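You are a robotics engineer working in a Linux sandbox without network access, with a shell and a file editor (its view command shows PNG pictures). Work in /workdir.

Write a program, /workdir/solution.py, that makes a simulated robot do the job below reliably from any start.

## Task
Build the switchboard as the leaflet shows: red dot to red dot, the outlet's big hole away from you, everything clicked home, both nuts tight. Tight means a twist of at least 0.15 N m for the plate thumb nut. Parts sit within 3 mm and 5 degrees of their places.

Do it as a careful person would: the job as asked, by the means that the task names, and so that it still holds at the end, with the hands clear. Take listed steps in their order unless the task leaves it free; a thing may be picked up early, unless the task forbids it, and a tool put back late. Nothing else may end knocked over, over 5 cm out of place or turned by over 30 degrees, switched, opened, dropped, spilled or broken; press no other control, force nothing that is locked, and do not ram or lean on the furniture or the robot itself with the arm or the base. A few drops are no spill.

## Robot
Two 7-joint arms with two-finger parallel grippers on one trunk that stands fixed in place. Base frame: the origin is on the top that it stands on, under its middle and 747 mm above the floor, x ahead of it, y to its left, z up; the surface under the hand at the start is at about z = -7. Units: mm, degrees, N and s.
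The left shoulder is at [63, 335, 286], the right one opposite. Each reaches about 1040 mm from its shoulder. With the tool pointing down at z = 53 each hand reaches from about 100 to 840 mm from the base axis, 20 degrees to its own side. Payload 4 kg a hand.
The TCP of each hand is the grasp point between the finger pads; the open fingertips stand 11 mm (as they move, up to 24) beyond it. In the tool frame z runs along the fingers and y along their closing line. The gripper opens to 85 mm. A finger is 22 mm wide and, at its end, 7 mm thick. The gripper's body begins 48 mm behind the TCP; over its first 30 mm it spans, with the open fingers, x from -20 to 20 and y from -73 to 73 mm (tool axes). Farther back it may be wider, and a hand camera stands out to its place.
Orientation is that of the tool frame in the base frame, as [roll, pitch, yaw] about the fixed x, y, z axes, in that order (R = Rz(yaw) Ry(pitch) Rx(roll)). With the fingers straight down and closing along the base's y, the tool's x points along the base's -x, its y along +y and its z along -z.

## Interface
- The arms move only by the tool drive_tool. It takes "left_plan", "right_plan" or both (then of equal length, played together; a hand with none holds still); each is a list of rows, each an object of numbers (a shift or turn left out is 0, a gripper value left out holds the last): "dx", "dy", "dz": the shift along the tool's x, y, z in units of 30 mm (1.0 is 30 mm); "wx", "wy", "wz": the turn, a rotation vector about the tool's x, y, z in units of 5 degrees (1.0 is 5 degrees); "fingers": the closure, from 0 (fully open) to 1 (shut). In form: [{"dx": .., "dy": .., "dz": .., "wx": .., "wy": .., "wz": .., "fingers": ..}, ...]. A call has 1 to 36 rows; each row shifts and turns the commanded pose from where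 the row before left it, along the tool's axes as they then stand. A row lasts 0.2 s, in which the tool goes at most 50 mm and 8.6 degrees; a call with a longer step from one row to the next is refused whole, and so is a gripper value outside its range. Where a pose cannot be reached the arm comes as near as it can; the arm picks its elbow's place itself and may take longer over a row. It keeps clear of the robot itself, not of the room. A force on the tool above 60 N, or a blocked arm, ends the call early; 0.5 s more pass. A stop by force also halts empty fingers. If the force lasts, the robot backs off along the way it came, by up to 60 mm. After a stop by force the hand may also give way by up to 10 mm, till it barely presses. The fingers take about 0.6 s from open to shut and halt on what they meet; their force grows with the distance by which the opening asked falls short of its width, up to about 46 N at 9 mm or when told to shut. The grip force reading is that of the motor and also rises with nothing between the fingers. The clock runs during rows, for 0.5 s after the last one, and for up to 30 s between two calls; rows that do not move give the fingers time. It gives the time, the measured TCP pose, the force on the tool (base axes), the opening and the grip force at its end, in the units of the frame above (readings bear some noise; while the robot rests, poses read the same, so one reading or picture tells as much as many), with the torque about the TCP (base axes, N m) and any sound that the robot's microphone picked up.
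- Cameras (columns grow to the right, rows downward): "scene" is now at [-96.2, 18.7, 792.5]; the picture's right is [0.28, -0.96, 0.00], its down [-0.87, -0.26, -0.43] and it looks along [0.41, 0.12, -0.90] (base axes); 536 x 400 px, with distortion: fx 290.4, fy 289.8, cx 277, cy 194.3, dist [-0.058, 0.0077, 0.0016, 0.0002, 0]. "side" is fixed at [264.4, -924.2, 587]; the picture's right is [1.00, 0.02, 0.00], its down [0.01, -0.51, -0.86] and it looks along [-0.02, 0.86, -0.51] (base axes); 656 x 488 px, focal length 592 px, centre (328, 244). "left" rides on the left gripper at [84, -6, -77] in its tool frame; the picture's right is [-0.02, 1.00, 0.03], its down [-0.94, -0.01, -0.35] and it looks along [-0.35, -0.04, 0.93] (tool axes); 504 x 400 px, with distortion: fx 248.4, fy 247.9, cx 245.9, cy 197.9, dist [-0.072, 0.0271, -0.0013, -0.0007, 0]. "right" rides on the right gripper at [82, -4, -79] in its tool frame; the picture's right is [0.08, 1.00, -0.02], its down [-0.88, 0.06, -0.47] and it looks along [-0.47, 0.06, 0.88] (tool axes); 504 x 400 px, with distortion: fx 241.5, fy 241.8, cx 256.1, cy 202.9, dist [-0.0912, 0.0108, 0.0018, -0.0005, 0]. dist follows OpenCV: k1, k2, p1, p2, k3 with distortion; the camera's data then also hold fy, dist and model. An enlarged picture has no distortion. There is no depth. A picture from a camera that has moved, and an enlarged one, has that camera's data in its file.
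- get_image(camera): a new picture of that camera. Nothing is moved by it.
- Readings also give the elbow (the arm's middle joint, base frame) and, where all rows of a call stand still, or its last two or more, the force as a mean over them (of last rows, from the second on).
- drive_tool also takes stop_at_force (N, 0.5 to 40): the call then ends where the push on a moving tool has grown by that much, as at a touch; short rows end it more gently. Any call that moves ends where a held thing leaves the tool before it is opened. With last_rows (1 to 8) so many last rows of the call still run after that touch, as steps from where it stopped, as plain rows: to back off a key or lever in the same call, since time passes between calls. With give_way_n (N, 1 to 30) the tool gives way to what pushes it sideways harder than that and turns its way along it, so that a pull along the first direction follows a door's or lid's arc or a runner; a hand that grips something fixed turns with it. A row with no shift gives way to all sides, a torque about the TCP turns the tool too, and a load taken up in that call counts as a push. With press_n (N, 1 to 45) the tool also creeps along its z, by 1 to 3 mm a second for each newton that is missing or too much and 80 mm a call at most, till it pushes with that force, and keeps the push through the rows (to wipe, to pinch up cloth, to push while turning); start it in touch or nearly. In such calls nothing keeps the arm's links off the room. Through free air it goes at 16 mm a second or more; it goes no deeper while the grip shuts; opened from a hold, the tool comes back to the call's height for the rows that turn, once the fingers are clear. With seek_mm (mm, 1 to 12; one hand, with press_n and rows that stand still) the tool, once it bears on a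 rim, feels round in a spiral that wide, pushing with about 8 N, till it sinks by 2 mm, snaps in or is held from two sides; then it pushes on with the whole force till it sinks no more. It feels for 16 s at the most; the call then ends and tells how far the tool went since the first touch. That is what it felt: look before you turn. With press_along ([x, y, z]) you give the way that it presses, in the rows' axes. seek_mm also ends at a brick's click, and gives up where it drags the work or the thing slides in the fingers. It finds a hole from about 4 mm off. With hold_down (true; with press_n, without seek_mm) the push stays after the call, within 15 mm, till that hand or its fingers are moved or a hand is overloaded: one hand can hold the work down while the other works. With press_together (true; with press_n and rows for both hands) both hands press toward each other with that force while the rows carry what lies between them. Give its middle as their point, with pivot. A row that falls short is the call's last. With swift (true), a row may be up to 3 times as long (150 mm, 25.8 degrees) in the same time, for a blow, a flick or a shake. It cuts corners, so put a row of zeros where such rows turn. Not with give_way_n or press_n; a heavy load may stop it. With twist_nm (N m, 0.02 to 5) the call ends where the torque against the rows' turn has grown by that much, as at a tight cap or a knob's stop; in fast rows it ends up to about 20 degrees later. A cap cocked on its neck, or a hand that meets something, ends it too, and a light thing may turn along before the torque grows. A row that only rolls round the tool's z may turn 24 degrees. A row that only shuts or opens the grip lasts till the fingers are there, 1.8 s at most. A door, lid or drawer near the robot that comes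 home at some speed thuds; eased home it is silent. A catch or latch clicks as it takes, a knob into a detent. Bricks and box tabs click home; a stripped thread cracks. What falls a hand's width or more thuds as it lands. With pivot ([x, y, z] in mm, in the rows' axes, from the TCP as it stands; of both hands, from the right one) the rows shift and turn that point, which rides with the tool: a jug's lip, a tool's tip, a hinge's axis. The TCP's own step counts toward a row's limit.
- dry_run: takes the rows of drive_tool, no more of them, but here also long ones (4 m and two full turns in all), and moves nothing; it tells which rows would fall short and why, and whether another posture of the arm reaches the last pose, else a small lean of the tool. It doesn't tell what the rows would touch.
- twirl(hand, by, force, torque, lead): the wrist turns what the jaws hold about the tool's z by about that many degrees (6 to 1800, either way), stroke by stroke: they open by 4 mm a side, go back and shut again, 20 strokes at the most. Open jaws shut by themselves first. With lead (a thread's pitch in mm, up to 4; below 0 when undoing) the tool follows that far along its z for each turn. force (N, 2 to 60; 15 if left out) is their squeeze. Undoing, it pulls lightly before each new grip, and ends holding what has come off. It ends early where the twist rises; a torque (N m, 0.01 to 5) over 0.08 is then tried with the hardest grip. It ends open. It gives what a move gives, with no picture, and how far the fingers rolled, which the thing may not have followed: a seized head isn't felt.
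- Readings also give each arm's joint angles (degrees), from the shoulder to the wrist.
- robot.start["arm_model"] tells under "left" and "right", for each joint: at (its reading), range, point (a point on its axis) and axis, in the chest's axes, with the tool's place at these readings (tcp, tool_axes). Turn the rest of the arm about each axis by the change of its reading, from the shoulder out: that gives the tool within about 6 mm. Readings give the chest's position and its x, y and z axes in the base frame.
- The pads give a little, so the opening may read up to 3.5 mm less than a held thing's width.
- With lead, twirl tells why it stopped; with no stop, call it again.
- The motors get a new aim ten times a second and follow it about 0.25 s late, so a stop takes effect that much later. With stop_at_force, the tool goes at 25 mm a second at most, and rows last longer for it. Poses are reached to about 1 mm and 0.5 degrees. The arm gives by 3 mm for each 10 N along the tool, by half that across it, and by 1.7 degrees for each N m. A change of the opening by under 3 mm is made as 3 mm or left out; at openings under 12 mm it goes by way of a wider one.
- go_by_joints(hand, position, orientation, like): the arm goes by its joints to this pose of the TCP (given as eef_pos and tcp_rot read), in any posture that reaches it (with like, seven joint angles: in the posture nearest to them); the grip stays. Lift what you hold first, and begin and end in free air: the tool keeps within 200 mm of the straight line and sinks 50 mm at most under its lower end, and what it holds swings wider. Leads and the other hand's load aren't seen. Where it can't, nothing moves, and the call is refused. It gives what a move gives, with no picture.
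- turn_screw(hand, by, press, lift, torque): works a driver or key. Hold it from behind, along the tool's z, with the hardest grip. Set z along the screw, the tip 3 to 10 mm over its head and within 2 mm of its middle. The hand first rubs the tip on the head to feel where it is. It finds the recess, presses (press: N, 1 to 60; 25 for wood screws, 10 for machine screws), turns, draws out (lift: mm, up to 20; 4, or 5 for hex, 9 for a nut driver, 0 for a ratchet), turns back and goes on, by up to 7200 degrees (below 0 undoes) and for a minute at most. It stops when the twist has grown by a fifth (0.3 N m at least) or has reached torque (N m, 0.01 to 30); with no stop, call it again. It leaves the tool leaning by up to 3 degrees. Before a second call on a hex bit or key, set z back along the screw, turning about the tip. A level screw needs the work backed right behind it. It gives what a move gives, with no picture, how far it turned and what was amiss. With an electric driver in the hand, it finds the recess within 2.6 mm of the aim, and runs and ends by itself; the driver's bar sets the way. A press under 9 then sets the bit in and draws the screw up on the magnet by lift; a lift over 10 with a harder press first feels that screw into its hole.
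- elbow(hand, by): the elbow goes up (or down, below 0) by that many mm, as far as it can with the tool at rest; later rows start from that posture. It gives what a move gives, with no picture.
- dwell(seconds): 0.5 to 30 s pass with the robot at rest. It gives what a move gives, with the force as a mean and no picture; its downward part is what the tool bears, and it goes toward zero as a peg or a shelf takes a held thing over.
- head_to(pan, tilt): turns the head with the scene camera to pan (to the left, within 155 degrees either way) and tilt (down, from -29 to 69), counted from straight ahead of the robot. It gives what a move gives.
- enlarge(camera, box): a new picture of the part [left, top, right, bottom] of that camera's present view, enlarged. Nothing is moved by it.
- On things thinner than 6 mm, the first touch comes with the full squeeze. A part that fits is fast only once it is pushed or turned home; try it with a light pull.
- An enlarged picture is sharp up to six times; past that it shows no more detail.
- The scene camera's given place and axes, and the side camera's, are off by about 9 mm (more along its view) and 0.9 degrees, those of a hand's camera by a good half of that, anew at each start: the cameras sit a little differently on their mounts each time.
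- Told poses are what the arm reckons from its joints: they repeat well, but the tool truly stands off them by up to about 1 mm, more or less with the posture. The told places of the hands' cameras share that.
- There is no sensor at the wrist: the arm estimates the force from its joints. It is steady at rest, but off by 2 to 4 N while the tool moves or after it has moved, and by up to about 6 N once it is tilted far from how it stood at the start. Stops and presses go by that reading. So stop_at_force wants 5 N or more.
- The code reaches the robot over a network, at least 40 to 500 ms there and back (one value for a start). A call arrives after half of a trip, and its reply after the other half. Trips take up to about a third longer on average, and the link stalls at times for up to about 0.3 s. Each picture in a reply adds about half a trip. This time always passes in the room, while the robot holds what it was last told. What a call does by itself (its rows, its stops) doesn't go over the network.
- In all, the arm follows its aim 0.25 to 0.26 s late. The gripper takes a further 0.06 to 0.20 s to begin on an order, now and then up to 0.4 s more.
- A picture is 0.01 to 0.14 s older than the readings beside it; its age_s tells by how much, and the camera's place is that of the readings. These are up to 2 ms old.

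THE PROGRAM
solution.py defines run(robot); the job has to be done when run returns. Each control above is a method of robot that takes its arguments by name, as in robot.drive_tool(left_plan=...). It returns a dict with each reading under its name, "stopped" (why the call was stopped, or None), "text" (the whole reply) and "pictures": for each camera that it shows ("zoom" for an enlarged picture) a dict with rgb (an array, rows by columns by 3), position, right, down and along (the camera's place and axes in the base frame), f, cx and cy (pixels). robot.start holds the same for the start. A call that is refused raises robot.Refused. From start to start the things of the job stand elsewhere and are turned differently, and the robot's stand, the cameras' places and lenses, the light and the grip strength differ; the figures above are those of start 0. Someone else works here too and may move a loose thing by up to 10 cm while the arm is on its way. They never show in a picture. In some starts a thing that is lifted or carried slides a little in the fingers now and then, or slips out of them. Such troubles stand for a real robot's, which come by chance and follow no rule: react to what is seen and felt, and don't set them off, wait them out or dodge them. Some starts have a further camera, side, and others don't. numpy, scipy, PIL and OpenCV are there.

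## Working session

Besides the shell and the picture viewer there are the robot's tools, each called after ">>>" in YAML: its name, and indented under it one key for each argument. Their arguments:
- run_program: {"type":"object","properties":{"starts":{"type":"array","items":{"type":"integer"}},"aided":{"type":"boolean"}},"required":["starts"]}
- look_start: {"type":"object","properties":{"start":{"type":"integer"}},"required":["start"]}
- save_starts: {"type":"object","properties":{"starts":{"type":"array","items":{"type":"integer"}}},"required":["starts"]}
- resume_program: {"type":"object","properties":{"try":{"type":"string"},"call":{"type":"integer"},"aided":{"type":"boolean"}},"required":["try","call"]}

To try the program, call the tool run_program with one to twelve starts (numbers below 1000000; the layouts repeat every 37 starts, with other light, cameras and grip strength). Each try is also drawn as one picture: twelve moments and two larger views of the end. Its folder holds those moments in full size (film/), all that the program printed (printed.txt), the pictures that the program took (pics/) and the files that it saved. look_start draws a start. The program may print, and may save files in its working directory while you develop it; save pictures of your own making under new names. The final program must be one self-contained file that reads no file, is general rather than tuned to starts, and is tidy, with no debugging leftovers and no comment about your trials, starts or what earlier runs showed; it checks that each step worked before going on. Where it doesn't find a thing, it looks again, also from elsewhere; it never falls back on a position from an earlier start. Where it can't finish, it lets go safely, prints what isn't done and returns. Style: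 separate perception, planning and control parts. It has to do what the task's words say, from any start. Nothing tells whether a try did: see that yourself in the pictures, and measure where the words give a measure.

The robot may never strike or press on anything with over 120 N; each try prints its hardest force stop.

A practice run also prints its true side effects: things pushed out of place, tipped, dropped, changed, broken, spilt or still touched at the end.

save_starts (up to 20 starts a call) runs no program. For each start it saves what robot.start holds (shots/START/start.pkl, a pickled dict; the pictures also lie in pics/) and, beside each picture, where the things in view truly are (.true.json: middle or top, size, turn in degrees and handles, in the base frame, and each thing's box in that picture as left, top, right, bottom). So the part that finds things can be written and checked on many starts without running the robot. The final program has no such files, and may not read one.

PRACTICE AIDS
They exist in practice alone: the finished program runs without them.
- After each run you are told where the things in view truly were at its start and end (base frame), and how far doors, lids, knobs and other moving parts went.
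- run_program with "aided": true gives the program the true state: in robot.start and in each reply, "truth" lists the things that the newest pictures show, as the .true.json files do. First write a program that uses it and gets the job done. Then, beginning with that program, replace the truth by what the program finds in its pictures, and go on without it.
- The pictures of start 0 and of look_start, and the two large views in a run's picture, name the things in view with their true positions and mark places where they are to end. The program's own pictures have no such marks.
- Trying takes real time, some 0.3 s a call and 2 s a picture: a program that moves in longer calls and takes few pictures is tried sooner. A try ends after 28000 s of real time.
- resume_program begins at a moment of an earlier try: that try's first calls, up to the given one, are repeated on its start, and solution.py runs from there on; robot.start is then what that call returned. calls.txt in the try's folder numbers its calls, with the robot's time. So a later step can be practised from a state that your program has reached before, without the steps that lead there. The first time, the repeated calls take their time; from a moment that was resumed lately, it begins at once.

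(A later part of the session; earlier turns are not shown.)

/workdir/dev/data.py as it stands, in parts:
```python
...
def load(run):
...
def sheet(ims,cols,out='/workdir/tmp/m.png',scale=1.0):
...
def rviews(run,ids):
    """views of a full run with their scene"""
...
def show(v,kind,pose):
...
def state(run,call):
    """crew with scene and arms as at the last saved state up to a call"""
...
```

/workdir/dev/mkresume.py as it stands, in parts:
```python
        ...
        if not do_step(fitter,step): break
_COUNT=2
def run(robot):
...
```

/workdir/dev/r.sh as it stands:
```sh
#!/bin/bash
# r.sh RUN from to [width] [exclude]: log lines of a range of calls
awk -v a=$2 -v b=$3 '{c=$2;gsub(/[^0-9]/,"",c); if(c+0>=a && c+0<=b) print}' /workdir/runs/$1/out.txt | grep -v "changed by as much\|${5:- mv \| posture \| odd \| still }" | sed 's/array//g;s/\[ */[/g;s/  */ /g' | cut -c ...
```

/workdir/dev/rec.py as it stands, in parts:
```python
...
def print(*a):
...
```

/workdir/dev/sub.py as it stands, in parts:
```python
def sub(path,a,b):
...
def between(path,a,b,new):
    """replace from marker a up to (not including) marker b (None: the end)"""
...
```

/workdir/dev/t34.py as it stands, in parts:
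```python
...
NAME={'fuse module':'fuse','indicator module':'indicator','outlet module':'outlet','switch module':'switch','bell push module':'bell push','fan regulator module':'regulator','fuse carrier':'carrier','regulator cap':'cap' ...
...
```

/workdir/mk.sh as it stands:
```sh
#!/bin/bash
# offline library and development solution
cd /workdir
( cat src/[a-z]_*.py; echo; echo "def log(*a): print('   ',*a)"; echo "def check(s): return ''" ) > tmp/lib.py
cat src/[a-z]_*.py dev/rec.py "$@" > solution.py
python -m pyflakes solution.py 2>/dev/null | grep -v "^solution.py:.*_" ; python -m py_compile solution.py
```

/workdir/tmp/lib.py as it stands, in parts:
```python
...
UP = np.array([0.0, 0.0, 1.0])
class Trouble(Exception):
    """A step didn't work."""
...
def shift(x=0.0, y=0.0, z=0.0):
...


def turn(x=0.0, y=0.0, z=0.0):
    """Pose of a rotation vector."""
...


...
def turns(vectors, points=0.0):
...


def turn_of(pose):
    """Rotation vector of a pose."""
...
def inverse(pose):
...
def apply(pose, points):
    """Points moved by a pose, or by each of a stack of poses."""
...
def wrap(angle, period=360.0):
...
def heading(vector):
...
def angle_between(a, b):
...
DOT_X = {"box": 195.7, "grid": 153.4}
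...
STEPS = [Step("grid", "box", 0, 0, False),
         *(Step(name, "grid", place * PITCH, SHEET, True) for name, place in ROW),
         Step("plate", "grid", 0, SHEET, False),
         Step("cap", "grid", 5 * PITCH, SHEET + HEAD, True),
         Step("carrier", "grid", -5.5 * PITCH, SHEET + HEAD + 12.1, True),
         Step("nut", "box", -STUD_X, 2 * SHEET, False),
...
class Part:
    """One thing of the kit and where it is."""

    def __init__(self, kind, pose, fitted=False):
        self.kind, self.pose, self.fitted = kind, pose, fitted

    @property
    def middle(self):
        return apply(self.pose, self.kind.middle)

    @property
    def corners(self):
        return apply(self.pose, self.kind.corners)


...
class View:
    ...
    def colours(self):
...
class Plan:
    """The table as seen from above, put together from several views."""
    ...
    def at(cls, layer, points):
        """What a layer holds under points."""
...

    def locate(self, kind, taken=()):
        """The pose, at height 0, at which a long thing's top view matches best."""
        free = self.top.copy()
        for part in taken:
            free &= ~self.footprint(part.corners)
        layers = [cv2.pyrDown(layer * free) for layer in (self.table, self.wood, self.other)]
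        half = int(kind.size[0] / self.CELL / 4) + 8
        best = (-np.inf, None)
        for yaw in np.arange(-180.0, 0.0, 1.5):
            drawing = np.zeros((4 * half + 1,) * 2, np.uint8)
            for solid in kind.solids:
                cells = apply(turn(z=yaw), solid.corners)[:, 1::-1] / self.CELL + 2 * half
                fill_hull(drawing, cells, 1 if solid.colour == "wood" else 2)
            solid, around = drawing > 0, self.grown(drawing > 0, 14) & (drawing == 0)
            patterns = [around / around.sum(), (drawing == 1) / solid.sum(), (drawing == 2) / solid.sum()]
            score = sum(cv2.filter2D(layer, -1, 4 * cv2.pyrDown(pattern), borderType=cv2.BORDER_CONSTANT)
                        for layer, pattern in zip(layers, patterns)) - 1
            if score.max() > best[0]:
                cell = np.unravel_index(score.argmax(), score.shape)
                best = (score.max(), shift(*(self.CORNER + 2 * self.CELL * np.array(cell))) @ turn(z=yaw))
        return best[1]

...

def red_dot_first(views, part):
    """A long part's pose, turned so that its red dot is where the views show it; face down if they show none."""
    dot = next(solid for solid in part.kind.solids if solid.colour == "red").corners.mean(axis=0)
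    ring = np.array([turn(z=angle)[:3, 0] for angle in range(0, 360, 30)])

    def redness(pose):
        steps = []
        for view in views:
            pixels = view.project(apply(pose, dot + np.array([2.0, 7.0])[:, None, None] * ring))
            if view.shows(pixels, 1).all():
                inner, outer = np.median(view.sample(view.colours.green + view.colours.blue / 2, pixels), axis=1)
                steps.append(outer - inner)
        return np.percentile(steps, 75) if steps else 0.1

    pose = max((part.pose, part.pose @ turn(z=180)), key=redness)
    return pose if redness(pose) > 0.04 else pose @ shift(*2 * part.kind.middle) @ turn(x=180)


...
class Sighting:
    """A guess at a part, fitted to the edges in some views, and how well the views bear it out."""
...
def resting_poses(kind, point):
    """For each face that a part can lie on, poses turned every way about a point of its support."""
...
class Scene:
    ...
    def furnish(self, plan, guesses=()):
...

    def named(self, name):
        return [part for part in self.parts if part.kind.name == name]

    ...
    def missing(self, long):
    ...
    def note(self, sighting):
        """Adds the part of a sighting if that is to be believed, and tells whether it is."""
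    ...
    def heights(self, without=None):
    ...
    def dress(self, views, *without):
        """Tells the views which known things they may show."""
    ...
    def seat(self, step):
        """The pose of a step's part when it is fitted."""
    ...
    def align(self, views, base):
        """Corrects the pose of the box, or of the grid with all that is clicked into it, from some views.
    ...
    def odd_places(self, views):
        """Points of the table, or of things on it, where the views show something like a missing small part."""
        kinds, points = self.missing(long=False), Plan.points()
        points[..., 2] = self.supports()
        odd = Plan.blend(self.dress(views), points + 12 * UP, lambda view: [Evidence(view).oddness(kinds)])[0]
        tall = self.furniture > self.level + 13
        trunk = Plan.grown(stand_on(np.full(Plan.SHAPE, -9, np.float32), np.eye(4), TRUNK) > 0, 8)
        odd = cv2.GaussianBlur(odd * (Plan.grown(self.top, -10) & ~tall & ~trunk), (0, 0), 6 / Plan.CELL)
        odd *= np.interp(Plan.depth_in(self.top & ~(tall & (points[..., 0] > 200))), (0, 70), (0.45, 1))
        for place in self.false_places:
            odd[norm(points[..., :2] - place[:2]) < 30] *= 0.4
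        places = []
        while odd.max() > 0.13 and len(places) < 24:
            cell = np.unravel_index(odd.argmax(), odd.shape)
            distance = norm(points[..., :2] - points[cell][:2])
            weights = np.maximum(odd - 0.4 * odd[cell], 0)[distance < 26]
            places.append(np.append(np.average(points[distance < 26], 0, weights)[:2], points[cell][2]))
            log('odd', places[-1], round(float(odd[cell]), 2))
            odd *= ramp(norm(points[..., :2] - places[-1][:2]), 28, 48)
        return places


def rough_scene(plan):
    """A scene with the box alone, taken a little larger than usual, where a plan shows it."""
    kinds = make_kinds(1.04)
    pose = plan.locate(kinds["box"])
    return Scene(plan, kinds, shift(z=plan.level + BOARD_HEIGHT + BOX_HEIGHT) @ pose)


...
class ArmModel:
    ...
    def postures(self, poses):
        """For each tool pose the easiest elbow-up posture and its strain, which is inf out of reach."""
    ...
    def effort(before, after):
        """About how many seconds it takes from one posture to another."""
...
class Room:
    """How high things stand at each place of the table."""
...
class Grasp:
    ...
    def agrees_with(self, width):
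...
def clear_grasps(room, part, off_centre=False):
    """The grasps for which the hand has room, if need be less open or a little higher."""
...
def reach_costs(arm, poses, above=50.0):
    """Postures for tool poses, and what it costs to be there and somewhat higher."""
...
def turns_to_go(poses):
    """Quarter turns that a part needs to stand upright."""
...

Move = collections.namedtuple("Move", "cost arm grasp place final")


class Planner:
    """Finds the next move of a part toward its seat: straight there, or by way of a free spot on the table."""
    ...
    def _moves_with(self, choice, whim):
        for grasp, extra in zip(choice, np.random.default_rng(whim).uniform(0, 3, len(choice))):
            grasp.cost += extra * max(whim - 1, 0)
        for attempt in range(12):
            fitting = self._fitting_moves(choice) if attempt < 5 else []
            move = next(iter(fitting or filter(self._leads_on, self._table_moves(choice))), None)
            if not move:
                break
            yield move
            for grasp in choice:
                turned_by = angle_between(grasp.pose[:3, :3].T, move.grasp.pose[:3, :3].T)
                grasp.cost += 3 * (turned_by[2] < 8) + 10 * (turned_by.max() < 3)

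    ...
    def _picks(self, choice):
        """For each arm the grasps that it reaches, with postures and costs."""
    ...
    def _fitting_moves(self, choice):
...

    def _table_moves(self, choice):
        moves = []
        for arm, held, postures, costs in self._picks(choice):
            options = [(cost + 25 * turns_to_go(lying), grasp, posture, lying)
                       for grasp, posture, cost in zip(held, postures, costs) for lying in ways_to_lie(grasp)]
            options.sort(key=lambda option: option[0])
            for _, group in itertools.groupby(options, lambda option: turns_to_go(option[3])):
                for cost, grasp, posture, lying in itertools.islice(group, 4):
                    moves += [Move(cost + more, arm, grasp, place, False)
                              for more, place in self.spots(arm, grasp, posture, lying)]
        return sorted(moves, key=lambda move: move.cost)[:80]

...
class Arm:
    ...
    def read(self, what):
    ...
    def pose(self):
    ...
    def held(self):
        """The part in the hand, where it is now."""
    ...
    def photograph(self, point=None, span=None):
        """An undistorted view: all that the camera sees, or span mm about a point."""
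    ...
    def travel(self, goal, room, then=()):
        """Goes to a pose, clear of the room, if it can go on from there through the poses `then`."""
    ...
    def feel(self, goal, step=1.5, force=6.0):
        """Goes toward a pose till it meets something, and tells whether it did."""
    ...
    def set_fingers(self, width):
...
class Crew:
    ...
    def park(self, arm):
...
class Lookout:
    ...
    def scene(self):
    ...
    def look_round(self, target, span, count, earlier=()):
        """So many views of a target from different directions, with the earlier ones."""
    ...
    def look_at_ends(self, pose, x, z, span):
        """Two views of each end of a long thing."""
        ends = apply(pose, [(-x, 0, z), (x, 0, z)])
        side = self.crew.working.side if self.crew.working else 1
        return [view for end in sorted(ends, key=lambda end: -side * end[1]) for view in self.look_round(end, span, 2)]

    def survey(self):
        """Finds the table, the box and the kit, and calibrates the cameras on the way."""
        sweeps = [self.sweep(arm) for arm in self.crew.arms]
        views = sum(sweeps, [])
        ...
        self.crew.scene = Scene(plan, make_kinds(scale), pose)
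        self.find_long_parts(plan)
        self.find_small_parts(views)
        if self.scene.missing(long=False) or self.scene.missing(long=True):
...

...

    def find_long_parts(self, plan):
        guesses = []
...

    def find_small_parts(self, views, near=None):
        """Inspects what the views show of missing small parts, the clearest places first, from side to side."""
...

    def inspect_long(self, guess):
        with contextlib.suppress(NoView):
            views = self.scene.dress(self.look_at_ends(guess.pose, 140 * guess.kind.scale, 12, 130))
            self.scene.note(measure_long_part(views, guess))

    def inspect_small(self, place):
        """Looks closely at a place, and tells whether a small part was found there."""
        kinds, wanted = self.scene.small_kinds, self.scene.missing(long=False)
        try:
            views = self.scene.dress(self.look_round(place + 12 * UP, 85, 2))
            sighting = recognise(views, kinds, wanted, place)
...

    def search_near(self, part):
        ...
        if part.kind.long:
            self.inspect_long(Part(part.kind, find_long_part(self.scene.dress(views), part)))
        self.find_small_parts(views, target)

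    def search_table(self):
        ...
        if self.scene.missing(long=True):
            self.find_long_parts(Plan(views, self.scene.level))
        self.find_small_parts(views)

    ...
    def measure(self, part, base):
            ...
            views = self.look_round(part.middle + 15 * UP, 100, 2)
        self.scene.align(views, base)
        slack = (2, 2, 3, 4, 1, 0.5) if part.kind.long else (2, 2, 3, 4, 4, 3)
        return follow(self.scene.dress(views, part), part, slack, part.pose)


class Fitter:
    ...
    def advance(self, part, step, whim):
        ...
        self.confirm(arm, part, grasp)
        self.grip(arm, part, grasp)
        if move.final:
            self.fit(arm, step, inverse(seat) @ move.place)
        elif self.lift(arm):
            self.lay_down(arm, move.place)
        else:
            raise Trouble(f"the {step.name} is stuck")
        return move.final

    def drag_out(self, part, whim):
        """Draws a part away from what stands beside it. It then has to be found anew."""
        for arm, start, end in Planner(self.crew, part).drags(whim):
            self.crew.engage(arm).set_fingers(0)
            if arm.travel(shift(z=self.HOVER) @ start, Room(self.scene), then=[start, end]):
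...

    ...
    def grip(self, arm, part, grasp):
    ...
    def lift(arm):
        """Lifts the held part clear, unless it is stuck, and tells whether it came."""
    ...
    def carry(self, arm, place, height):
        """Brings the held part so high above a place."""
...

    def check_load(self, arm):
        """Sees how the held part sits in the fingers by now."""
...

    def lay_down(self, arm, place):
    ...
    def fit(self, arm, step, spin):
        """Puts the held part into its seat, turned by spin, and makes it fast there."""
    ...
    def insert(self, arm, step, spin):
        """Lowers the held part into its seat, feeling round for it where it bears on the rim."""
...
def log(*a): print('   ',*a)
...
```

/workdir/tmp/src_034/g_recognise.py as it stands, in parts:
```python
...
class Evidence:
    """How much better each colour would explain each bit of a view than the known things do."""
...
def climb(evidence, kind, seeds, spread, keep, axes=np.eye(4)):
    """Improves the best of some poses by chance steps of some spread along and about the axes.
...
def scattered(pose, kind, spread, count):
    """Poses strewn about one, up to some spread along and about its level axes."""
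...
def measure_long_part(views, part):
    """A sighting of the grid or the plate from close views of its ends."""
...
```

```bash
cd /workdir && export OMP_NUM_THREADS=1 && cat > dev/t60.py <<'E'
from data import *
from t34 import NAME
RUNS='020_start2 023_start5 029_start7 032_start7 033_start18 034_start39 035_start43 035_start44 035_start46 035_start47'.split()
def things(r):
    t=r['truth'];return (t['things'] if isinstance(t,dict) else t) or []
def cases():
  for run in RUNS:
    V=rviews(run,lambda r:'search_near' in r['tag'] and r['args'] and r['args'][1]==420 and len({p[0] for p in r['parts']}&{'grid','plate'})<2)
    for i in range(0,len(V)-2,3):
        W=V[i:i+3];name=({'grid','plate'}-{p[0] for p in W[0].rec['parts']}).pop()
        T=[t for v in W for t in things(v.rec) if NAME.get(t['name'])==name]
        last=rviews(run,lambda r:W[0].id-40<r['id']<W[0].id)
        yield run,W,name,T and T[0],last
if __name__=='__main__':
  ims=[]
  for run,W,name,T,last in cases():
    print(run,[v.id for v in W],name,W[0].rec['args'][0],T and {k:T[k] for k in T if k not in('name','box','size','handles')});ims.append(W[0].rgb[...,::-1])
  sheet(ims,4,scale=0.55)
E
python dev/t60.py
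```

```text
020_start2 [378, 381, 384] grid [296.66 267.14  21.  ] {'centre': [296.0, 266.0, 43.0], 'yaw': -96.0, 'tilt': 0, 'foot_top_z': [39.0, 47.0]}
023_start5 [819, 822, 826] plate [ 383.53 -114.99   13.63] {'centre': [411.0, -143.0, 14.0], 'yaw': -92.0, 'tilt': 2, 'foot_top_z': [9.0, 20.0]}
029_start7 [284, 287, 290] grid [322.14 -71.99  21.27] {'centre': [379.0, -71.0, 16.0], 'yaw': -90.0, 'tilt': 178, 'foot_top_z': [7.0, 26.0]}
029_start7 [417, 420, 423] plate [397.35 139.15  19.93] []
032_start7 [1357, 1360, 1363] plate [317.29 -48.65  21.15] {'centre': [373.0, -37.0, 10.0], 'yaw': 102.0, 'tilt': 178, 'foot_top_z': [4.0, 16.0]}
033_start18 [285, 289, 292] grid [ 325.25 -250.98   24.61] {'centre': [369.0, -226.0, 10.0], 'yaw': -85.0, 'tilt': 15, 'foot_top_z': [0.0, 20.0]}
034_start39 [859, 862, 865] plate [297.11 264.2   81.08] {'centre': [297.0, 265.0, 52.0], 'yaw': -96.0, 'tilt': 0, 'foot_top_z': [47.0, 56.0]}
035_start43 [290, 293, 296] grid [299.98  31.63  21.83] {'centre': [395.0, 77.0, 8.0], 'yaw': -92.0, 'tilt': 177, 'foot_top_z': [2.0, 14.0]}
035_start44 [281, 284, 287] grid [ 360.43 -193.94    9.01] {'centre': [422.0, -224.0, 9.0], 'yaw': 109.0, 'tilt': 3, 'foot_top_z': [-6.0, 24.0]}
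035_start46 [280, 283, 286] grid [303.88  98.03  20.3 ] {'centre': [374.0, 129.0, 2.0], 'yaw': -97.0, 'tilt': 167, 'foot_top_z': [-7.0, 12.0]}
035_start47 [295, 298, 302] grid [411.01 -78.05   5.31] {'centre': [426.0, -95.0, 18.0], 'yaw': 129.0, 'tilt': 11, 'foot_top_z': [-9.0, 45.0]}
```

View /workdir/tmp/m.png

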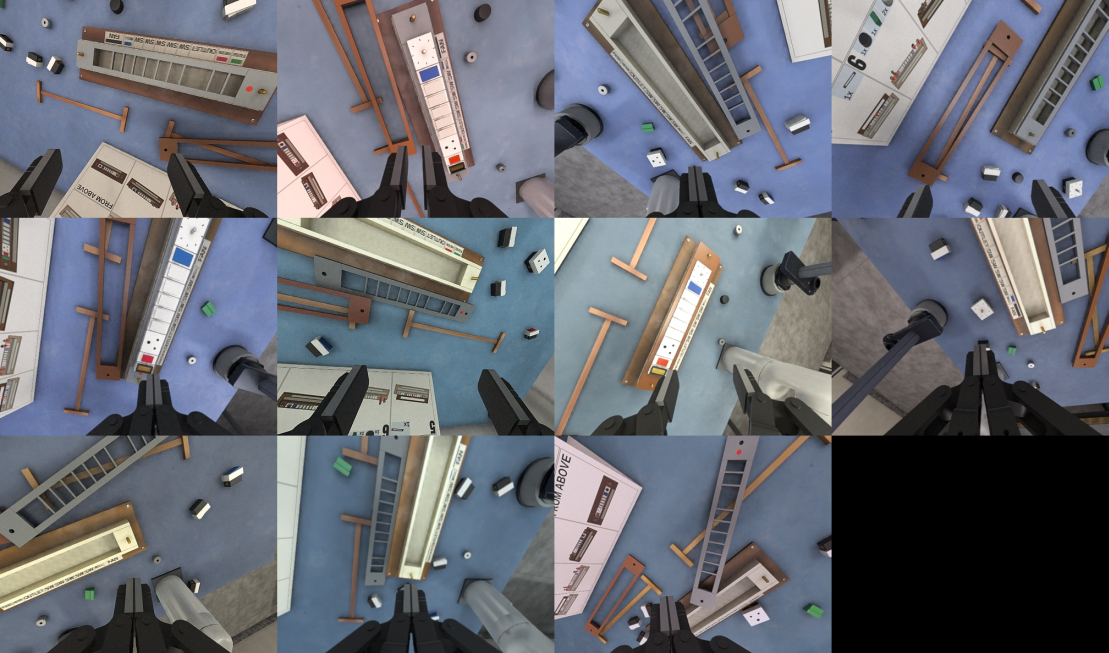

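```bash
cd /workdir && export OMP_NUM_THREADS=1 && cat > tmp/e.py <<'E'
import sys; sys.path.insert(0,'dev')
from sub import *
between('src/g_recognise.py','def find_long_part(','def measure_long_part(','''def settled(poses, kind, heights):
    """Level poses of a long part, each lowered and tilted till it rests on a plan of heights."""
    under = np.array(list(itertools.product(np.linspace(-0.5, 0.5, 33), np.linspace(-0.5, 0.5, 4), [0]))) * kind.size
    tilts = turns(list(itertools.product(range(-36, 37, 6), range(-14, 15, 2), [0])))
    floor = Plan.at(heights, apply(poses, under))
    lifts = np.array([np.max(floor - rise, axis=1) for rise in apply(tilts, under)[..., 2].astype(np.float32)])
    poses = poses @ tilts[lifts.argmin(axis=0)]
    poses[:, 2, 3] = lifts.min(axis=0)
    return poses


def find_long_part(views, part, heights):
    """The likeliest pose of the grid or the plate, which has been moved or has fallen from where it was."""
    evidence, kind = [Evidence(view) for view in views], part.kind
    level = shift(*part.middle) @ turn(z=heading(part.pose[:3, 0]))
    seeds = [settled(scattered(level, kind, (110, 140, 0, 0, 0, yaw), 5000), kind, heights) for yaw in (25, 90)]
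    seeds.append(scattered(shift(z=-25) @ part.pose, kind, (25, 35, 35, 30, 10, 10), 3000))
    return climb(evidence, kind, np.vstack(seeds), (8, 5, 4, 8, 2, 2), 40, level)[1]


''')
E
cat dev/sub.py; python tmp/e.py && ./mk.sh && cat > dev/t61.py <<'E'
from t60 import *
ims=[]
for run,W,name,T,last in cases():
    if not T: continue
    c=state(run,W[0].id);sc=c.scene;sc.parts=W[0].parts;k=W[0].K[name]
    p=Part(k,shift(*W[0].rec['args'][0][:2],90)@turn(z=-90));t=time.time()
    P=find_long_part(W,p,sc.heights())
    print(run,name,apply(P,k.middle)-T['centre'],round(wrap(heading(P[:3,0])-T['yaw'],180),1),round(angle_between(P[:3,2],UP)),T['tilt'],round(time.time()-t,1))
E
python dev/t61.py
```

```text
def sub(path,a,b):
    path='/workdir/src/'+path+'.py' if '/' not in path else path
    s=open(path).read();assert s.count(a)==1,(path,s.count(a),a);open(path,'w').write(s.replace(a,b))
def between(path,a,b,new):
    """replace from marker a up to (not including) marker b (None: the end)"""
    path='/workdir/src/'+path+'.py' if '/' not in path else path
    s=open(path).read();assert s.count(a)==1,(path,s.count(a),a);i=s.index(a);j=len(s) if b is None else s.index(b,i+len(a))
    open(path,'w').write(s[:i]+new+s[j:])
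020_start2 grid [ 0.43 -0.71 -0.84] -0.1 3 0 2.9
023_start5 plate [ 1.71 -0.16  0.36] 0.4 3 2 3.0
029_start7 grid [ 0.29 -0.31 -1.67] -0.2 1 178 2.8
032_start7 plate [0.99 0.2  0.02] 0.1 3 178 2.9
033_start18 grid [-0.42 -0.16 -0.29] 0.1 12 15 2.7
034_start39 plate [-0.2   0.78 -0.55] -0.0 3 0 2.7
035_start43 grid [ 0.68  0.01 -0.5 ] 0.1 3 177 2.8
035_start44 grid [ 0.02  0.78 -1.15] -0.7 4 3 2.8
035_start46 grid [ 1.29 -0.17  0.7 ] 0.7 12 167 3.1
035_start47 grid [-0.25  0.61 -1.98] 0.4 11 11 2.8
```

```bash
cd /workdir && export OMP_NUM_THREADS=1 && cat > tmp/e.py <<'E'
import sys; sys.path.insert(0,'dev')
from sub import *
sub('f_survey','''    def locate(self, kind, taken=()):
        """The pose, at height 0, at which a long thing's top view matches best."""
        free = self.top.copy()
''','''    def locate(self, kind, ground, taken=()):
        """The pose, at height 0, at which a long thing's top view best matches what lies on some ground."""
        free = ground.copy()
''')
sub('h_scene','plan.locate(kinds["box"])','plan.locate(kinds["box"], plan.top)')
sub('q_look','        self.find_long_parts(plan)\n','        self.find_long_parts(plan, plan.top)\n')
between('q_look','    def find_long_parts(self, plan):','    def find_small_parts','''    def find_long_parts(self, plan, ground):
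        guesses = []
        for kind in self.scene.missing(long=True):
            pose = plan.locate(kind, ground, self.scene.parts + guesses)
            guesses.append(Part(kind, shift(z=self.scene.level + 6) @ pose))
        self.scene.furnish(plan, guesses)
        for guess in guesses:
            with contextlib.suppress(NoView):
                if not self.inspect_long(guess):
                    self.search_long(guess, self.look_round(guess.middle + 15 * UP, 420, 3))
        self.scene.furnish(plan)

''')
between('q_look','    def inspect_long(self, guess):','    def inspect_small','''    def inspect_long(self, guess):
        """Looks closely at the ends of a long part, and tells whether it was found there."""
        views = self.scene.dress(self.look_at_ends(guess.pose, 140 * guess.kind.scale, 12, 130))
        return self.scene.note(measure_long_part(views, guess))

    def search_long(self, part, views):
        """Inspects the place near a long part's last one where wide views seem to show it."""
        self.inspect_long(Part(part.kind, find_long_part(self.scene.dress(views), part, self.scene.heights())))

''')
sub('q_look','''            self.inspect_long(Part(part.kind, find_long_part(self.scene.dress(views), part)))
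''','''            self.search_long(part, views)
''')
sub('q_look','''            self.find_long_parts(Plan(views, self.scene.level))
''','''            self.find_long_parts(Plan(views, self.scene.level), self.scene.top & ~self.scene.tall)
''')
sub('h_scene','''    def named(self, name):''','''    @property
    def tall(self):
        """Where the furniture is higher than a rest."""
        return self.furniture > self.level + 13

    def named(self, name):''')
sub('h_scene','''        tall = self.furniture > self.level + 13
        trunk''','''        trunk''')
sub('h_scene','& ~tall & ~trunk','& ~self.tall & ~trunk')
sub('h_scene','~(tall & (points','~(self.tall & (points')
sub('q_look','''        ends = apply(pose, [(-x, 0, z), (x, 0, z)])
''','''        ends = apply(pose, [(-x, 0, 0), (x, 0, 0)]) + z * UP
''')

sub('n_plan','''Move = collections.namedtuple("Move", "cost arm grasp place final")
''','''# A final move fits the part. With a relay, which is the other hand's move, the place is where the hands meet.
Move = collections.namedtuple("Move", "cost arm grasp place final relay", defaults=[None])
MEETING_POINT = (420, 0, 370)
''')
sub('n_plan','''            fitting = self._fitting_moves(choice) if attempt < 5 else []
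''','''            fitting = (self._fitting_moves(choice) or self._relay_moves(choice)) if attempt < 5 else []
''')
sub('n_plan','''    def _table_moves(self, choice):''','''    def _relay_moves(self, choice):
        """Moves for a long part that lies face down: one hand holds it out, the other takes it over and fits it."""
        if not self.kind.long or turns_to_go(self.part.pose) < 2:
            return []
        seated = [grasp for grasp in clear_grasps(self.room, Part(self.kind, self.seat)) if grasp.suits_seat]
        moves = []
        for gives, takes, roll in itertools.product(self._picks(choice), self._picks(seated), (0, 180)):
            meeting = shift(*MEETING_POINT) @ turn(x=90 * gives[0].side) @ turn(z=roll)
            for give, take in itertools.product(self._moves_to(meeting, *gives), self._moves_to(meeting, *takes)):
                apart = inverse(give.grasp.within)[0, 3] - inverse(take.grasp.within)[0, 3]
                if give.arm is not take.arm and abs(apart) > 48:
                    moves.append(give._replace(cost=give.cost + take.cost,
                                               relay=take._replace(place=self.seat, final=True)))
        return sorted(moves, key=lambda move: move.cost)

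    @staticmethod
    def _moves_to(place, arm, held, postures, costs):
        ends, more = reach_costs(arm, place @ inverse(np.array([grasp.within for grasp in held])))
        costs = costs + more + 0.5 * arm.model.effort(postures, ends)
        return [Move(cost, arm, grasp, place, False) for cost, grasp in zip(costs, held) if cost < np.inf]

    def _table_moves(self, choice):''')
between('r_handle','''        self.grip(arm, part, grasp)
        if move.final:''','    def drag_out','''        self.grip(arm, part, grasp)
        if not (move.final or self.lift(arm)):
            raise Trouble(f"the {step.name} is stuck")
        if move.relay:
            self.hand_over(arm, move.place, move.relay)
            move = move.relay
        if move.final:
            self.fit(move.arm, step, inverse(seat) @ move.place)
        else:
            self.lay_down(arm, move.place)
        return move.final

''')
sub('r_handle','''    def check_load(self, arm):''','''    def hand_over(self, giver, meeting, relay):
        """Passes the held part in free air to the other hand. The hand that ends up empty goes aside."""
        taker, grasp, back = relay.arm, relay.grasp, shift(z=-130)
        self.carry(giver, meeting, 0)
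        goal = giver.held.pose @ inverse(grasp.within)
        taker.set_fingers(85)
        if not taker.travel(goal @ back, Room(self.scene), then=[goal]):
            raise Trouble(f"the {taker.name} hand finds no way to the other")
        try:
            taker.move(goal @ shift(z=-25), step=20)
            taker.feel(goal, 3, 8)
            taker.set_fingers(0)
            log('taken', round(taker.width - grasp.width, 1), (inverse(taker.pose) @ goal)[:3, 3], taker.read('ft_force'), giver.read('ft_force'))
            if not grasp.agrees_with(taker.width):
                raise Trouble(f"the {taker.name} hand didn't get the {grasp.kind.name}")
            giver.load, taker.load, self.crew.working = None, grasp, taker
        finally:
            empty = giver if taker.load else taker
            empty.set_fingers(85)
            empty.move(empty.aim @ back, step=20)
            self.crew.park(empty)

    def check_load(self, arm):''')
E
python tmp/e.py && ./mk.sh && cat > dev/t62.py <<'E'
from data import *
for run,call in (('035_start43',367),('035_start46',357)):
    c=state(run,call);sc=c.scene;p=sc.named('grid')[0];t=time.time()
    for m in itertools.islice(Planner(c,p,sc.seat(STEPS[0])).moves(0),2):
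        print(run,round(m.cost,1),m.arm.name,inverse(m.grasp.within)[:3,3],m.relay and inverse(m.relay.grasp.within)[:3,3],round(time.time()-t,1))
        for x in (m,m.relay): print('   ',*x.arm.model.postures((m.place@inverse(x.grasp.within))[None]),*x.arm.model.postures((m.place@inverse(x.grasp.within)@shift(z=-130))[None]))
E
python dev/t62.py
```

```text
035_start43 12.8 left [ 49.99  -0.   -12.07] [-0.    0.   20.36] 0.3
    [[  1.54  26.95   0.   130.67 -91.39  89.43  67.63]] [9.14] [[-21.4   28.56   0.   126.57 -70.39  98.85  66.65]] [12.59]
    [[  0.04  30.5    0.   121.74 -90.03  89.98  62.24]] [9.] [[-38.7   34.68 -26.37 117.54 -68.35  86.36  56.5 ]] [14.75]
035_start43 14.9 left [ -2.47  -0.   -13.77] [50.    0.   20.36] 0.5
    [[  1.68  35.35   0.   110.05 -82.28  95.3   55.76]] [8.23] [[-29.55  40.67 -23.   102.21 -63.35  93.69  48.44]] [13.23]
    [[  0.04  26.93   0.   130.74 -90.04  89.98  67.67]] [9.] [[-22.71  28.75   0.   126.09 -69.24  99.45  66.57]] [14.27]
035_start46 4.3 left [ 2.72 -0.   23.6 ] None 0.1
    [[ 54.72  32.45   0.   119.52  12.17  36.81  31.6 ]] [1.22] [[ 57.12  19.77   0.   107.59   7.88  61.33  35.2 ]] [0.79]Traceback (most recent call last):
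  File "/workdir/dev/t62.py", line 6, in <module>
    for x in (m,m.relay): print('   ',*x.arm.model.postures((m.place@inverse(x.grasp.within))[None]),*x.arm.model.postures((m.place@inverse(x.grasp.within)@shift(z=-130))[None]))
                                       ^^^^^
AttributeError: 'NoneType' object has no attribute 'arm'
```

```bash
cd /workdir && export OMP_NUM_THREADS=1 && cat > tmp/e.py <<'E'
import sys; sys.path.insert(0,'dev')
from sub import *
sub('r_handle','''        if not taker.travel(goal @ back, Room(self.scene), then=[goal]):
            raise Trouble(f"the {taker.name} hand finds no way to the other")
        try:
''','''        try:
            if not taker.travel(goal @ back, Room(self.scene), then=[goal]):
                raise Trouble(f"the {taker.name} hand finds no way to the other")
''')
E
python tmp/e.py; ls runs/035_start46/s0*; python dev/mkresume.py 035_start43 367 && sed -i 's/^_COUNT=2/_COUNT=1/' solution.py
```

```text
runs/035_start46/s0263.pkl
runs/035_start46/s0363.pkl
runs/035_start46/s0364.pkl
runs/035_start46/s0365.pkl
runs/035_start46/s0366.pkl
runs/035_start46/s0367.pkl
runs/035_start46/s0368.pkl
runs/035_start46/s0369.pkl
runs/035_start46/s0370.pkl
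runs/035_start46/s0371.pkl
runs/035_start46/s0372.pkl
```

>>> resume_program:
  try: "035_start43"
  call: 367
  aided: true

```text
start 43: the program ran to its end; ended at 770 s after 62 calls; force stops 0; side effects: none; picture: runs/036_start43/film.png
truly, at the start (base frame, mm): module grid middle [447.0, 230.0, 6.0], turned -87.0 degrees; face plate middle [440.0, -206.0, 6.0], turned -109.0 degrees; fuse module middle [480.0, -445.0, 4.0], turned 175.0 degrees; indicator module middle [563.0, -182.0, 4.0], turned -167.0 degrees; outlet module middle [126.0, 412.0, 8.0], turned -47.0 degrees; switch module middle [100.0, -179.0, 4.0], turned 71.0 degrees; switch module middle [216.0, 356.0, 4.0], turned 14.0 degrees; switch module middle [188.0, -464.0, 4.0], turned -39.0 degrees; switch module middle [290.0, 515.0, 4.0], turned -69.0 degrees; switch module middle [183.0, 454.0, 4.0], turned -127.0 degrees; bell push module middle [145.0, 136.0, 4.0], turned 85.0 degrees; fan regulator module middle [168.0, -44.0, 14.0], turned 101.0 degrees; fuse carrier middle [182.0, -237.0, 0.0], turned 150.0 degrees; regulator cap middle [159.0, 268.0, 0.0], turned 88.0 degrees; plate thumb nut middle [325.0, 327.0, 0.0], turned 2.0 degrees; plate thumb nut middle [220.0, -326.0, 0.0], turned 145.0 degrees
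truly, at the end (base frame, mm): module grid middle [300.0, 31.0, 46.0], turned 88.0 degrees; face plate middle [440.0, -206.0, 6.0], turned -109.0 degrees; fuse module middle [480.0, -445.0, 4.0], turned 175.0 degrees; indicator module middle [563.0, -182.0, 4.0], turned -167.0 degrees; outlet module middle [126.0, 412.0, 8.0], turned -47.0 degrees; switch module middle [100.0, -179.0, 4.0], turned 71.0 degrees; switch module middle [216.0, 356.0, 4.0], turned 14.0 degrees; switch module middle [188.0, -464.0, 4.0], turned -39.0 degrees; switch module middle [290.0, 515.0, 4.0], turned -69.0 degrees; switch module middle [183.0, 454.0, 4.0], turned -127.0 degrees; bell push module middle [145.0, 136.0, 4.0], turned 85.0 degrees; fan regulator module middle [168.0, -44.0, 14.0], turned 101.0 degrees; fuse carrier middle [182.0, -237.0, 0.0], turned 150.0 degrees; regulator cap middle [159.0, 268.0, 0.0], turned 88.0 degrees; plate thumb nut middle [325.0, 327.0, 0.0], turned 2.0 degrees; plate thumb nut middle [220.0, -326.0, 0.0], turned 145.0 degrees
```

```bash
cd /workdir && dev/r.sh 036_start43 0 9999 150
```

```text
[652 c370] ADVANCE grid [395. 77.2 8.3] rss 107 cpu 1
[652 c370] move grid left 12.8 [420. 0. 370.] lean 3 w 60 80 togo 1.0
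[659 c374] confirm [0. -0. 0.] [0. 0. -0.] m 0.72 s 0.83 T [0. 0.2 0.3] tilt 177
[667 c379] grip -0.0 [0.4 0.7 0.7] [-1.4 -0.4 1.8] 49.6
[694 c391] taken -0.0 [-0.4 -0.1 -0.3] [0.8 2.5 2.2] [4. 0.6 -1. ]
[717 c401] load [0.1 -0.1 -0.7] [0. 0. 0.] m 0.39 s 0.92 T [-0.2 -0.2 0.5] tilt 0
[717 c402] align box [0.4 -0.3 -0. ] -0.07 0.81 137
[724 c407] trimmed [-0.6 0.3 28. ] [-0. -0.2 -0.4]
[728 c408] felt True [-0. 0.1 0.7] [-0.9 -0.2 1.8] [0.1 -0.3 0.3]
[732 c410] pressed [-0.5 0.3 0.2]
[770 c429] align box [-0.2 0.4 -0. ] 0.02 0.93 947
[770 c429] verify grid 2.8 1.2 0.6 m 0.56 s 0.83 T [0.8 0.2 0.1] tilt 0
[770 c429] ACCEPT grid
```

View /workdir/runs/036_start43/film.png

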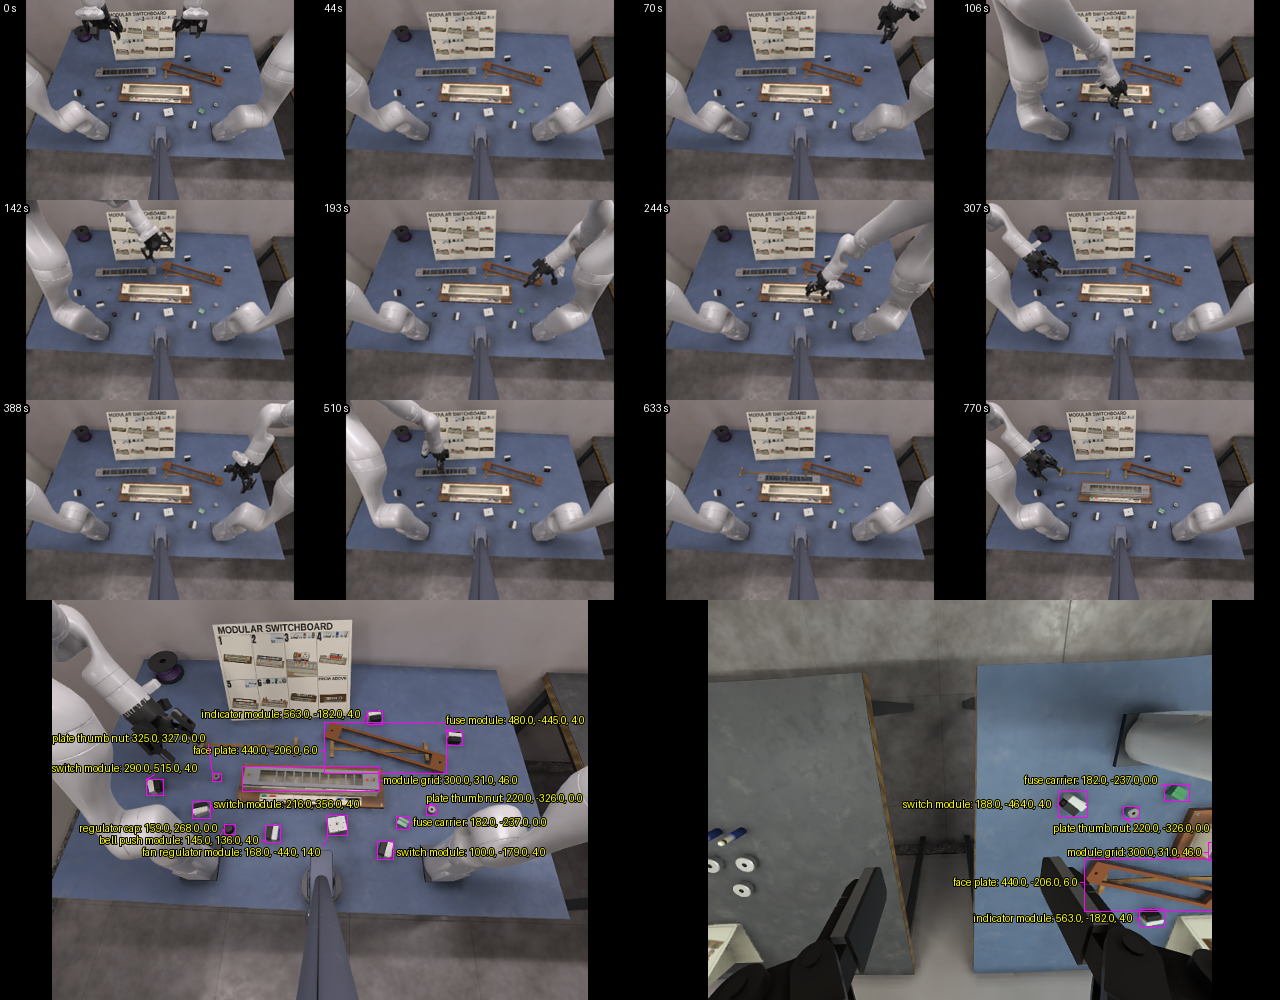

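```bash
cd /workdir && export OMP_NUM_THREADS=1; ls runs/036_start43/v*.png | tr '\n' ' '; grep -m1 " box \[" runs/035_start43/out.txt; python - <<'E'
import cv2,glob,numpy as np
f=sorted(glob.glob('/workdir/runs/036_start43/v0*.png'))[-4:]
cv2.imwrite('/workdir/tmp/m.png',cv2.resize(np.hstack([cv2.imread(x) for x in f]),None,fx=.5,fy=.5,interpolation=cv2.INTER_AREA))
E
```

```text
runs/036_start43/v0374.png runs/036_start43/v0401.png runs/036_start43/v0402.png runs/036_start43/v0415.png runs/036_start43/v0418.png runs/036_start43/v0426.png runs/036_start43/v0429.png [295 c152] box [300.4  31.2  41.4] -91.86 1.0695 0.89
```

View /workdir/tmp/m.png

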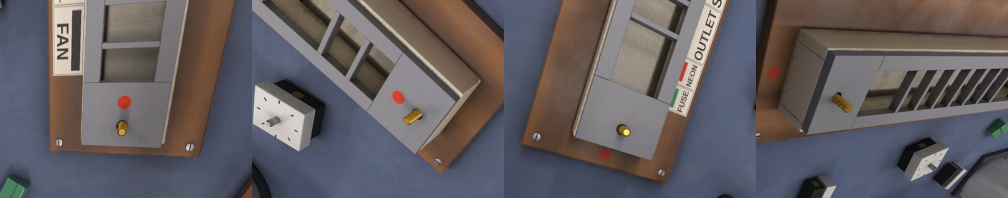

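```bash
cd /workdir && export OMP_NUM_THREADS=1 && cat > tmp/e.py <<'E'
import sys; sys.path.insert(0,'dev')
from sub import *
sub('r_handle','''        """Passes the held part in free air to the other hand. The hand that ends up empty goes aside."""
        taker, grasp, back = relay.arm, relay.grasp, shift(z=-130)
''','''        """Passes the held grid in free air to the other hand, which first sees at which end its dot is.

        The hand that ends up empty goes aside.
        """
        taker, grasp, back = relay.arm, relay.grasp, shift(z=-170)
''')
sub('r_handle','''            taker.move(goal @ shift(z=-25), step=20)
''','''            grasp.within = inverse(goal) @ red_dot_first([taker.photograph()], giver.held)
            log('dot', turn_of(inverse(giver.held.pose) @ goal @ grasp.within))
            giver.load.within = inverse(giver.pose) @ goal @ grasp.within
            if not grasp.suits_seat:
                raise Trouble(f"the {grasp.kind.name} was misjudged")
            taker.move(goal @ shift(z=-25), step=20)
''')
sub('q_look','''        self.scene.align(views, base)
''','''        self.scene.align(views, base)
        if part.kind.name in DOT_X:
            part.pose = red_dot_first(views, part)
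''')
sub('n_plan','"""Moves for a long part that lies face down: one','"""Moves for the grid if it lies face down: one')
sub('n_plan','if not self.kind.long or turns_to_go(self.part.pose) < 2:','if self.kind.name != "grid" or turns_to_go(self.part.pose) < 2:')
E
python tmp/e.py && ./mk.sh && cat > dev/t63.py <<'E'
from data import *
import glob
src=open('/workdir/tmp/lib.py').read();i=src.index('def red_dot_first');exec(src[i:src.index('    pose = max((part.pose, part.pose @ turn(z=180))')]+'    return redness(part.pose),redness(part.pose@turn(z=180))')
for d in sorted(glob.glob('/workdir/runs/03[346]_start*')+glob.glob('/workdir/runs/025_start*')):
    V=rviews(d.split('/')[-1],lambda r:'measure' in r['tag'] and 'look_at_ends' in r['tag'])[:4]
    if V: print(d[-7:],np.round(red_dot_first(V,[p for p in V[0].parts if p.kind.name=='grid'][0]),2),end='; ')
E
python dev/t63.py; python dev/mkresume.py 035_start43 367 && sed -i 's/^_COUNT=2/_COUNT=1/' solution.py
```

```text
start10 [ 1.29 -0.  ]; start11 [1.12 0.  ]; start12 [ 0.97 -0.  ]; start13 [ 1.32 -0.  ]; _start5 [1.03 0.  ]; _start7 [0.93 0.  ]; start14 [1.03 0.  ]; start15 [1.28 0.  ]; start16 [ 1.23 -0.  ]; start17 [1.14 0.  ]; start18 [ 1.3 -0. ]; start19 [ 0.78 -0.  ]; start37 [ 1.17 -0.  ]; start38 [0.93 0.  ]; start39 [0.92 0.  ]; start40 [0.99 0.  ]; start41 [ 0.93 -0.  ]; start42 [1.47 0.  ]; start53 [1.22 0.  ]; start55 [ 0.72 -0.  ]; start43 [-0.    1.13]; 
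```

>>> resume_program:
  try: "035_start43"
  call: 367
  aided: true

```text
start 43: the program ran to its end; ended at 767 s after 60 calls; force stops 0; side effects: none; picture: runs/037_start43/film.png
truly, at the start (base frame, mm): module grid middle [447.0, 230.0, 6.0], turned -87.0 degrees; face plate middle [440.0, -206.0, 6.0], turned -109.0 degrees; fuse module middle [480.0, -445.0, 4.0], turned 175.0 degrees; indicator module middle [563.0, -182.0, 4.0], turned -167.0 degrees; outlet module middle [126.0, 412.0, 8.0], turned -47.0 degrees; switch module middle [100.0, -179.0, 4.0], turned 71.0 degrees; switch module middle [216.0, 356.0, 4.0], turned 14.0 degrees; switch module middle [188.0, -464.0, 4.0], turned -39.0 degrees; switch module middle [290.0, 515.0, 4.0], turned -69.0 degrees; switch module middle [183.0, 454.0, 4.0], turned -127.0 degrees; bell push module middle [145.0, 136.0, 4.0], turned 85.0 degrees; fan regulator module middle [168.0, -44.0, 14.0], turned 101.0 degrees; fuse carrier middle [182.0, -237.0, 0.0], turned 150.0 degrees; regulator cap middle [159.0, 268.0, 0.0], turned 88.0 degrees; plate thumb nut middle [325.0, 327.0, 0.0], turned 2.0 degrees; plate thumb nut middle [220.0, -326.0, 0.0], turned 145.0 degrees
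truly, at the end (base frame, mm): module grid middle [301.0, 32.0, 46.0], turned -92.0 degrees; face plate middle [440.0, -206.0, 6.0], turned -109.0 degrees; fuse module middle [480.0, -445.0, 4.0], turned 175.0 degrees; indicator module middle [563.0, -182.0, 4.0], turned -167.0 degrees; outlet module middle [126.0, 412.0, 8.0], turned -47.0 degrees; switch module middle [100.0, -179.0, 4.0], turned 71.0 degrees; switch module middle [216.0, 356.0, 4.0], turned 14.0 degrees; switch module middle [188.0, -464.0, 4.0], turned -39.0 degrees; switch module middle [290.0, 515.0, 4.0], turned -69.0 degrees; switch module middle [183.0, 454.0, 4.0], turned -127.0 degrees; bell push module middle [145.0, 136.0, 4.0], turned 85.0 degrees; fan regulator module middle [168.0, -44.0, 14.0], turned 101.0 degrees; fuse carrier middle [182.0, -237.0, 0.0], turned 150.0 degrees; regulator cap middle [159.0, 268.0, 0.0], turned 88.0 degrees; plate thumb nut middle [325.0, 327.0, 0.0], turned 2.0 degrees; plate thumb nut middle [220.0, -326.0, 0.0], turned 145.0 degrees
```

```bash
cd /workdir && export OMP_NUM_THREADS=1 && dev/r.sh 037_start43 380 402 150 | grep -E "dot|taken|load"; dev/r.sh 035_start45 865 1000 130 " mv \| posture \| still " | head -40; cat > dev/t64.py <<'E'
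from data import *
V=rviews('035_start45',[900,903,906]);K=V[0].K;ev=[Evidence(v) for v in V]
place=np.array([322.,-399,58]);kinds=[K[n] for n in('cap','carrier','nut')]
for k in kinds:
  for seeds in resting_poses(k,place)[:3]:
    s,p=climb(ev,k,seeds,(3.5,3.5,.5,0,0,10),4);g=Sighting(ev,k,p,(3,3,1,5,5,6));print(k.name,round(s),apply(g.pose,k.middle),round(angle_between(g.pose[:3,2],UP)),round(g.match,2),round(g.support,2),round(g.merit))
k=K['cap'];s,p=climb(ev,k,resting_poses(k,np.array([333.,-394,58]))[1],(3.5,3.5,.5,0,0,10),4);g=Sighting(ev,k,p,(3,3,1,5,5,6));print(k.name,round(s),apply(g.pose,k.middle),round(g.match,2),round(g.support,2))
sheet([show(v,k,g.pose) for v in V]+[cv2.applyColorMap(((v.colours.light+2.5)*60).clip(0,255).astype(np.uint8),cv2.COLORMAP_JET) for v in V],3,scale=.6)
E
python dev/t64.py
```

```text
[688 c389] dot [0. -0. 180.]
[695 c392] taken -0.0 [0.1 -0. -0.1] [1.5 2.3 3.5] [3.6 0.4 -1.1]
[719 c402] load [0.7 -0. -0.1] [0. -0.1 -0. ] m 0.41 s 0.92 T [0.2 0.2 0.3] tilt 0
[1597 c868] align grid [0.4 -0.4 0.3] -0.11 0.87 691
[1597 c868] verify plate 2.8 0.5 0.8 m 0.70 s 0.93 T [-0.4 0.6 0.2] tilt 0
[1597 c868] ACCEPT plate
[1597 c868] ADVANCE cap [370.8 -484.9 -0.1] rss 270 cpu 117
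[1597 c868] move cap right 3.2 final lean 11 w 29 49 togo 0.0
[1606 c872] confirm [0.2 0.4 0. ] [-0. -0. -0.] m 0.49 s 0.92 T [0. 0.5 -0.1] tilt 0
[1612 c875] grip -0.2 [-0.4 -0.2 -0.1] [-0.9 0.2 1.3] 45.0
[1615 c878] DROP cap 7 11
[1617 c879] dropped at [353. -357.2 127.3]
[1618 c880] PRINT Trying again: the cap slipped in the right hand.
[1644 c897] odd [330.1 50.1 -8.3] 0.85
[1644 c897] odd [380. 72.1 -8.3] 0.85
[1644 c897] odd [341.4 -1.1 -8.3] 0.77
[1644 c897] odd [332.5 97.2 -8.3] 0.77
[1644 c897] odd [416.4 102.2 -8.3] 0.74
[1644 c897] odd [283.7 78.7 -8.3] 0.62
[1644 c897] odd [322.4 -399.4 58.3] 0.5
[1644 c897] odd [336. -44.7 58.3] 0.45
[1644 c897] odd [809.8 -380.5 -8.3] 0.37
[1644 c897] odd [371. 31.2 -8.3] 0.29
[1644 c897] odd [299.8 28.3 -8.3] 0.22
[1644 c897] odd [256.8 -94.5 4. ] 0.14
[1658 c906] note nut [330.9 -392.7 76.3] 46 m 0.22 s 0.46 T WRONG cap [-2.1 1.3 4.3] tilt 88
[1708 c946] odd [774. 485.8 -8.3] 0.22
[1708 c946] odd [858.1 -679.3 -8.3] 0.17
[1708 c946] odd [835.8 -0.8 -8.3] 0.17
[1708 c946] odd [327.6 -390.6 58.3] 0.16
[1708 c946] odd [-69.6 221.8 -8.3] 0.14
[1708 c946] odd [876.1 -335.9 -8.3] 0.14
[1732 c957] note nut [806.4 475. 3.9] 91 m 0.78 s 0.22 T none
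[1752 c965] note nut [863.3 -670.7 4.1] 90 m -0.29 s 0.01 T none
[1770 c974] note nut [328. -390.6 71. ] 94 m 0.19 s 0.48 T WRONG cap [-5. 3.4 -1. ] tilt 88
[1789 c981] note nut [-97.8 217.6 0.7] 0 m 0.75 s 0.04 T none
[1802 c987] note nut [900. -334.9 3.8] 90 m 0.82 s 0.17 T none
[1802 c987] PRINT Trying again: the cap is nowhere to be seen.
cap 44 [ 330.55 -389.9    67.24] 1 -0.03 0.44 -46
cap 108 [ 331.5  -391.07   71.81] 90 0.02 0.43 36
cap 22 [ 331.44 -390.53   66.64] 179 -0.02 0.47 -27
carrier -1155 [ 336.1  -393.6    70.69] 0 -0.58 0.3 -782
carrier -1017 [ 330.29 -392.07   73.56] 90 -0.58 0.25 -663
carrier -1166 [ 334.25 -393.99   70.63] 179 -0.59 0.3 -789
nut 436 [ 327.99 -387.93   68.85] 2 0.06 0.43 81
nut 644 [ 330.16 -390.21   72.5 ] 91 0.28 0.35 278
nut 85 [ 327.85 -381.6    67.43] 180 0.04 0.34 35
cap 177 [ 331.64 -392.03   72.35] 0.1 0.62
```

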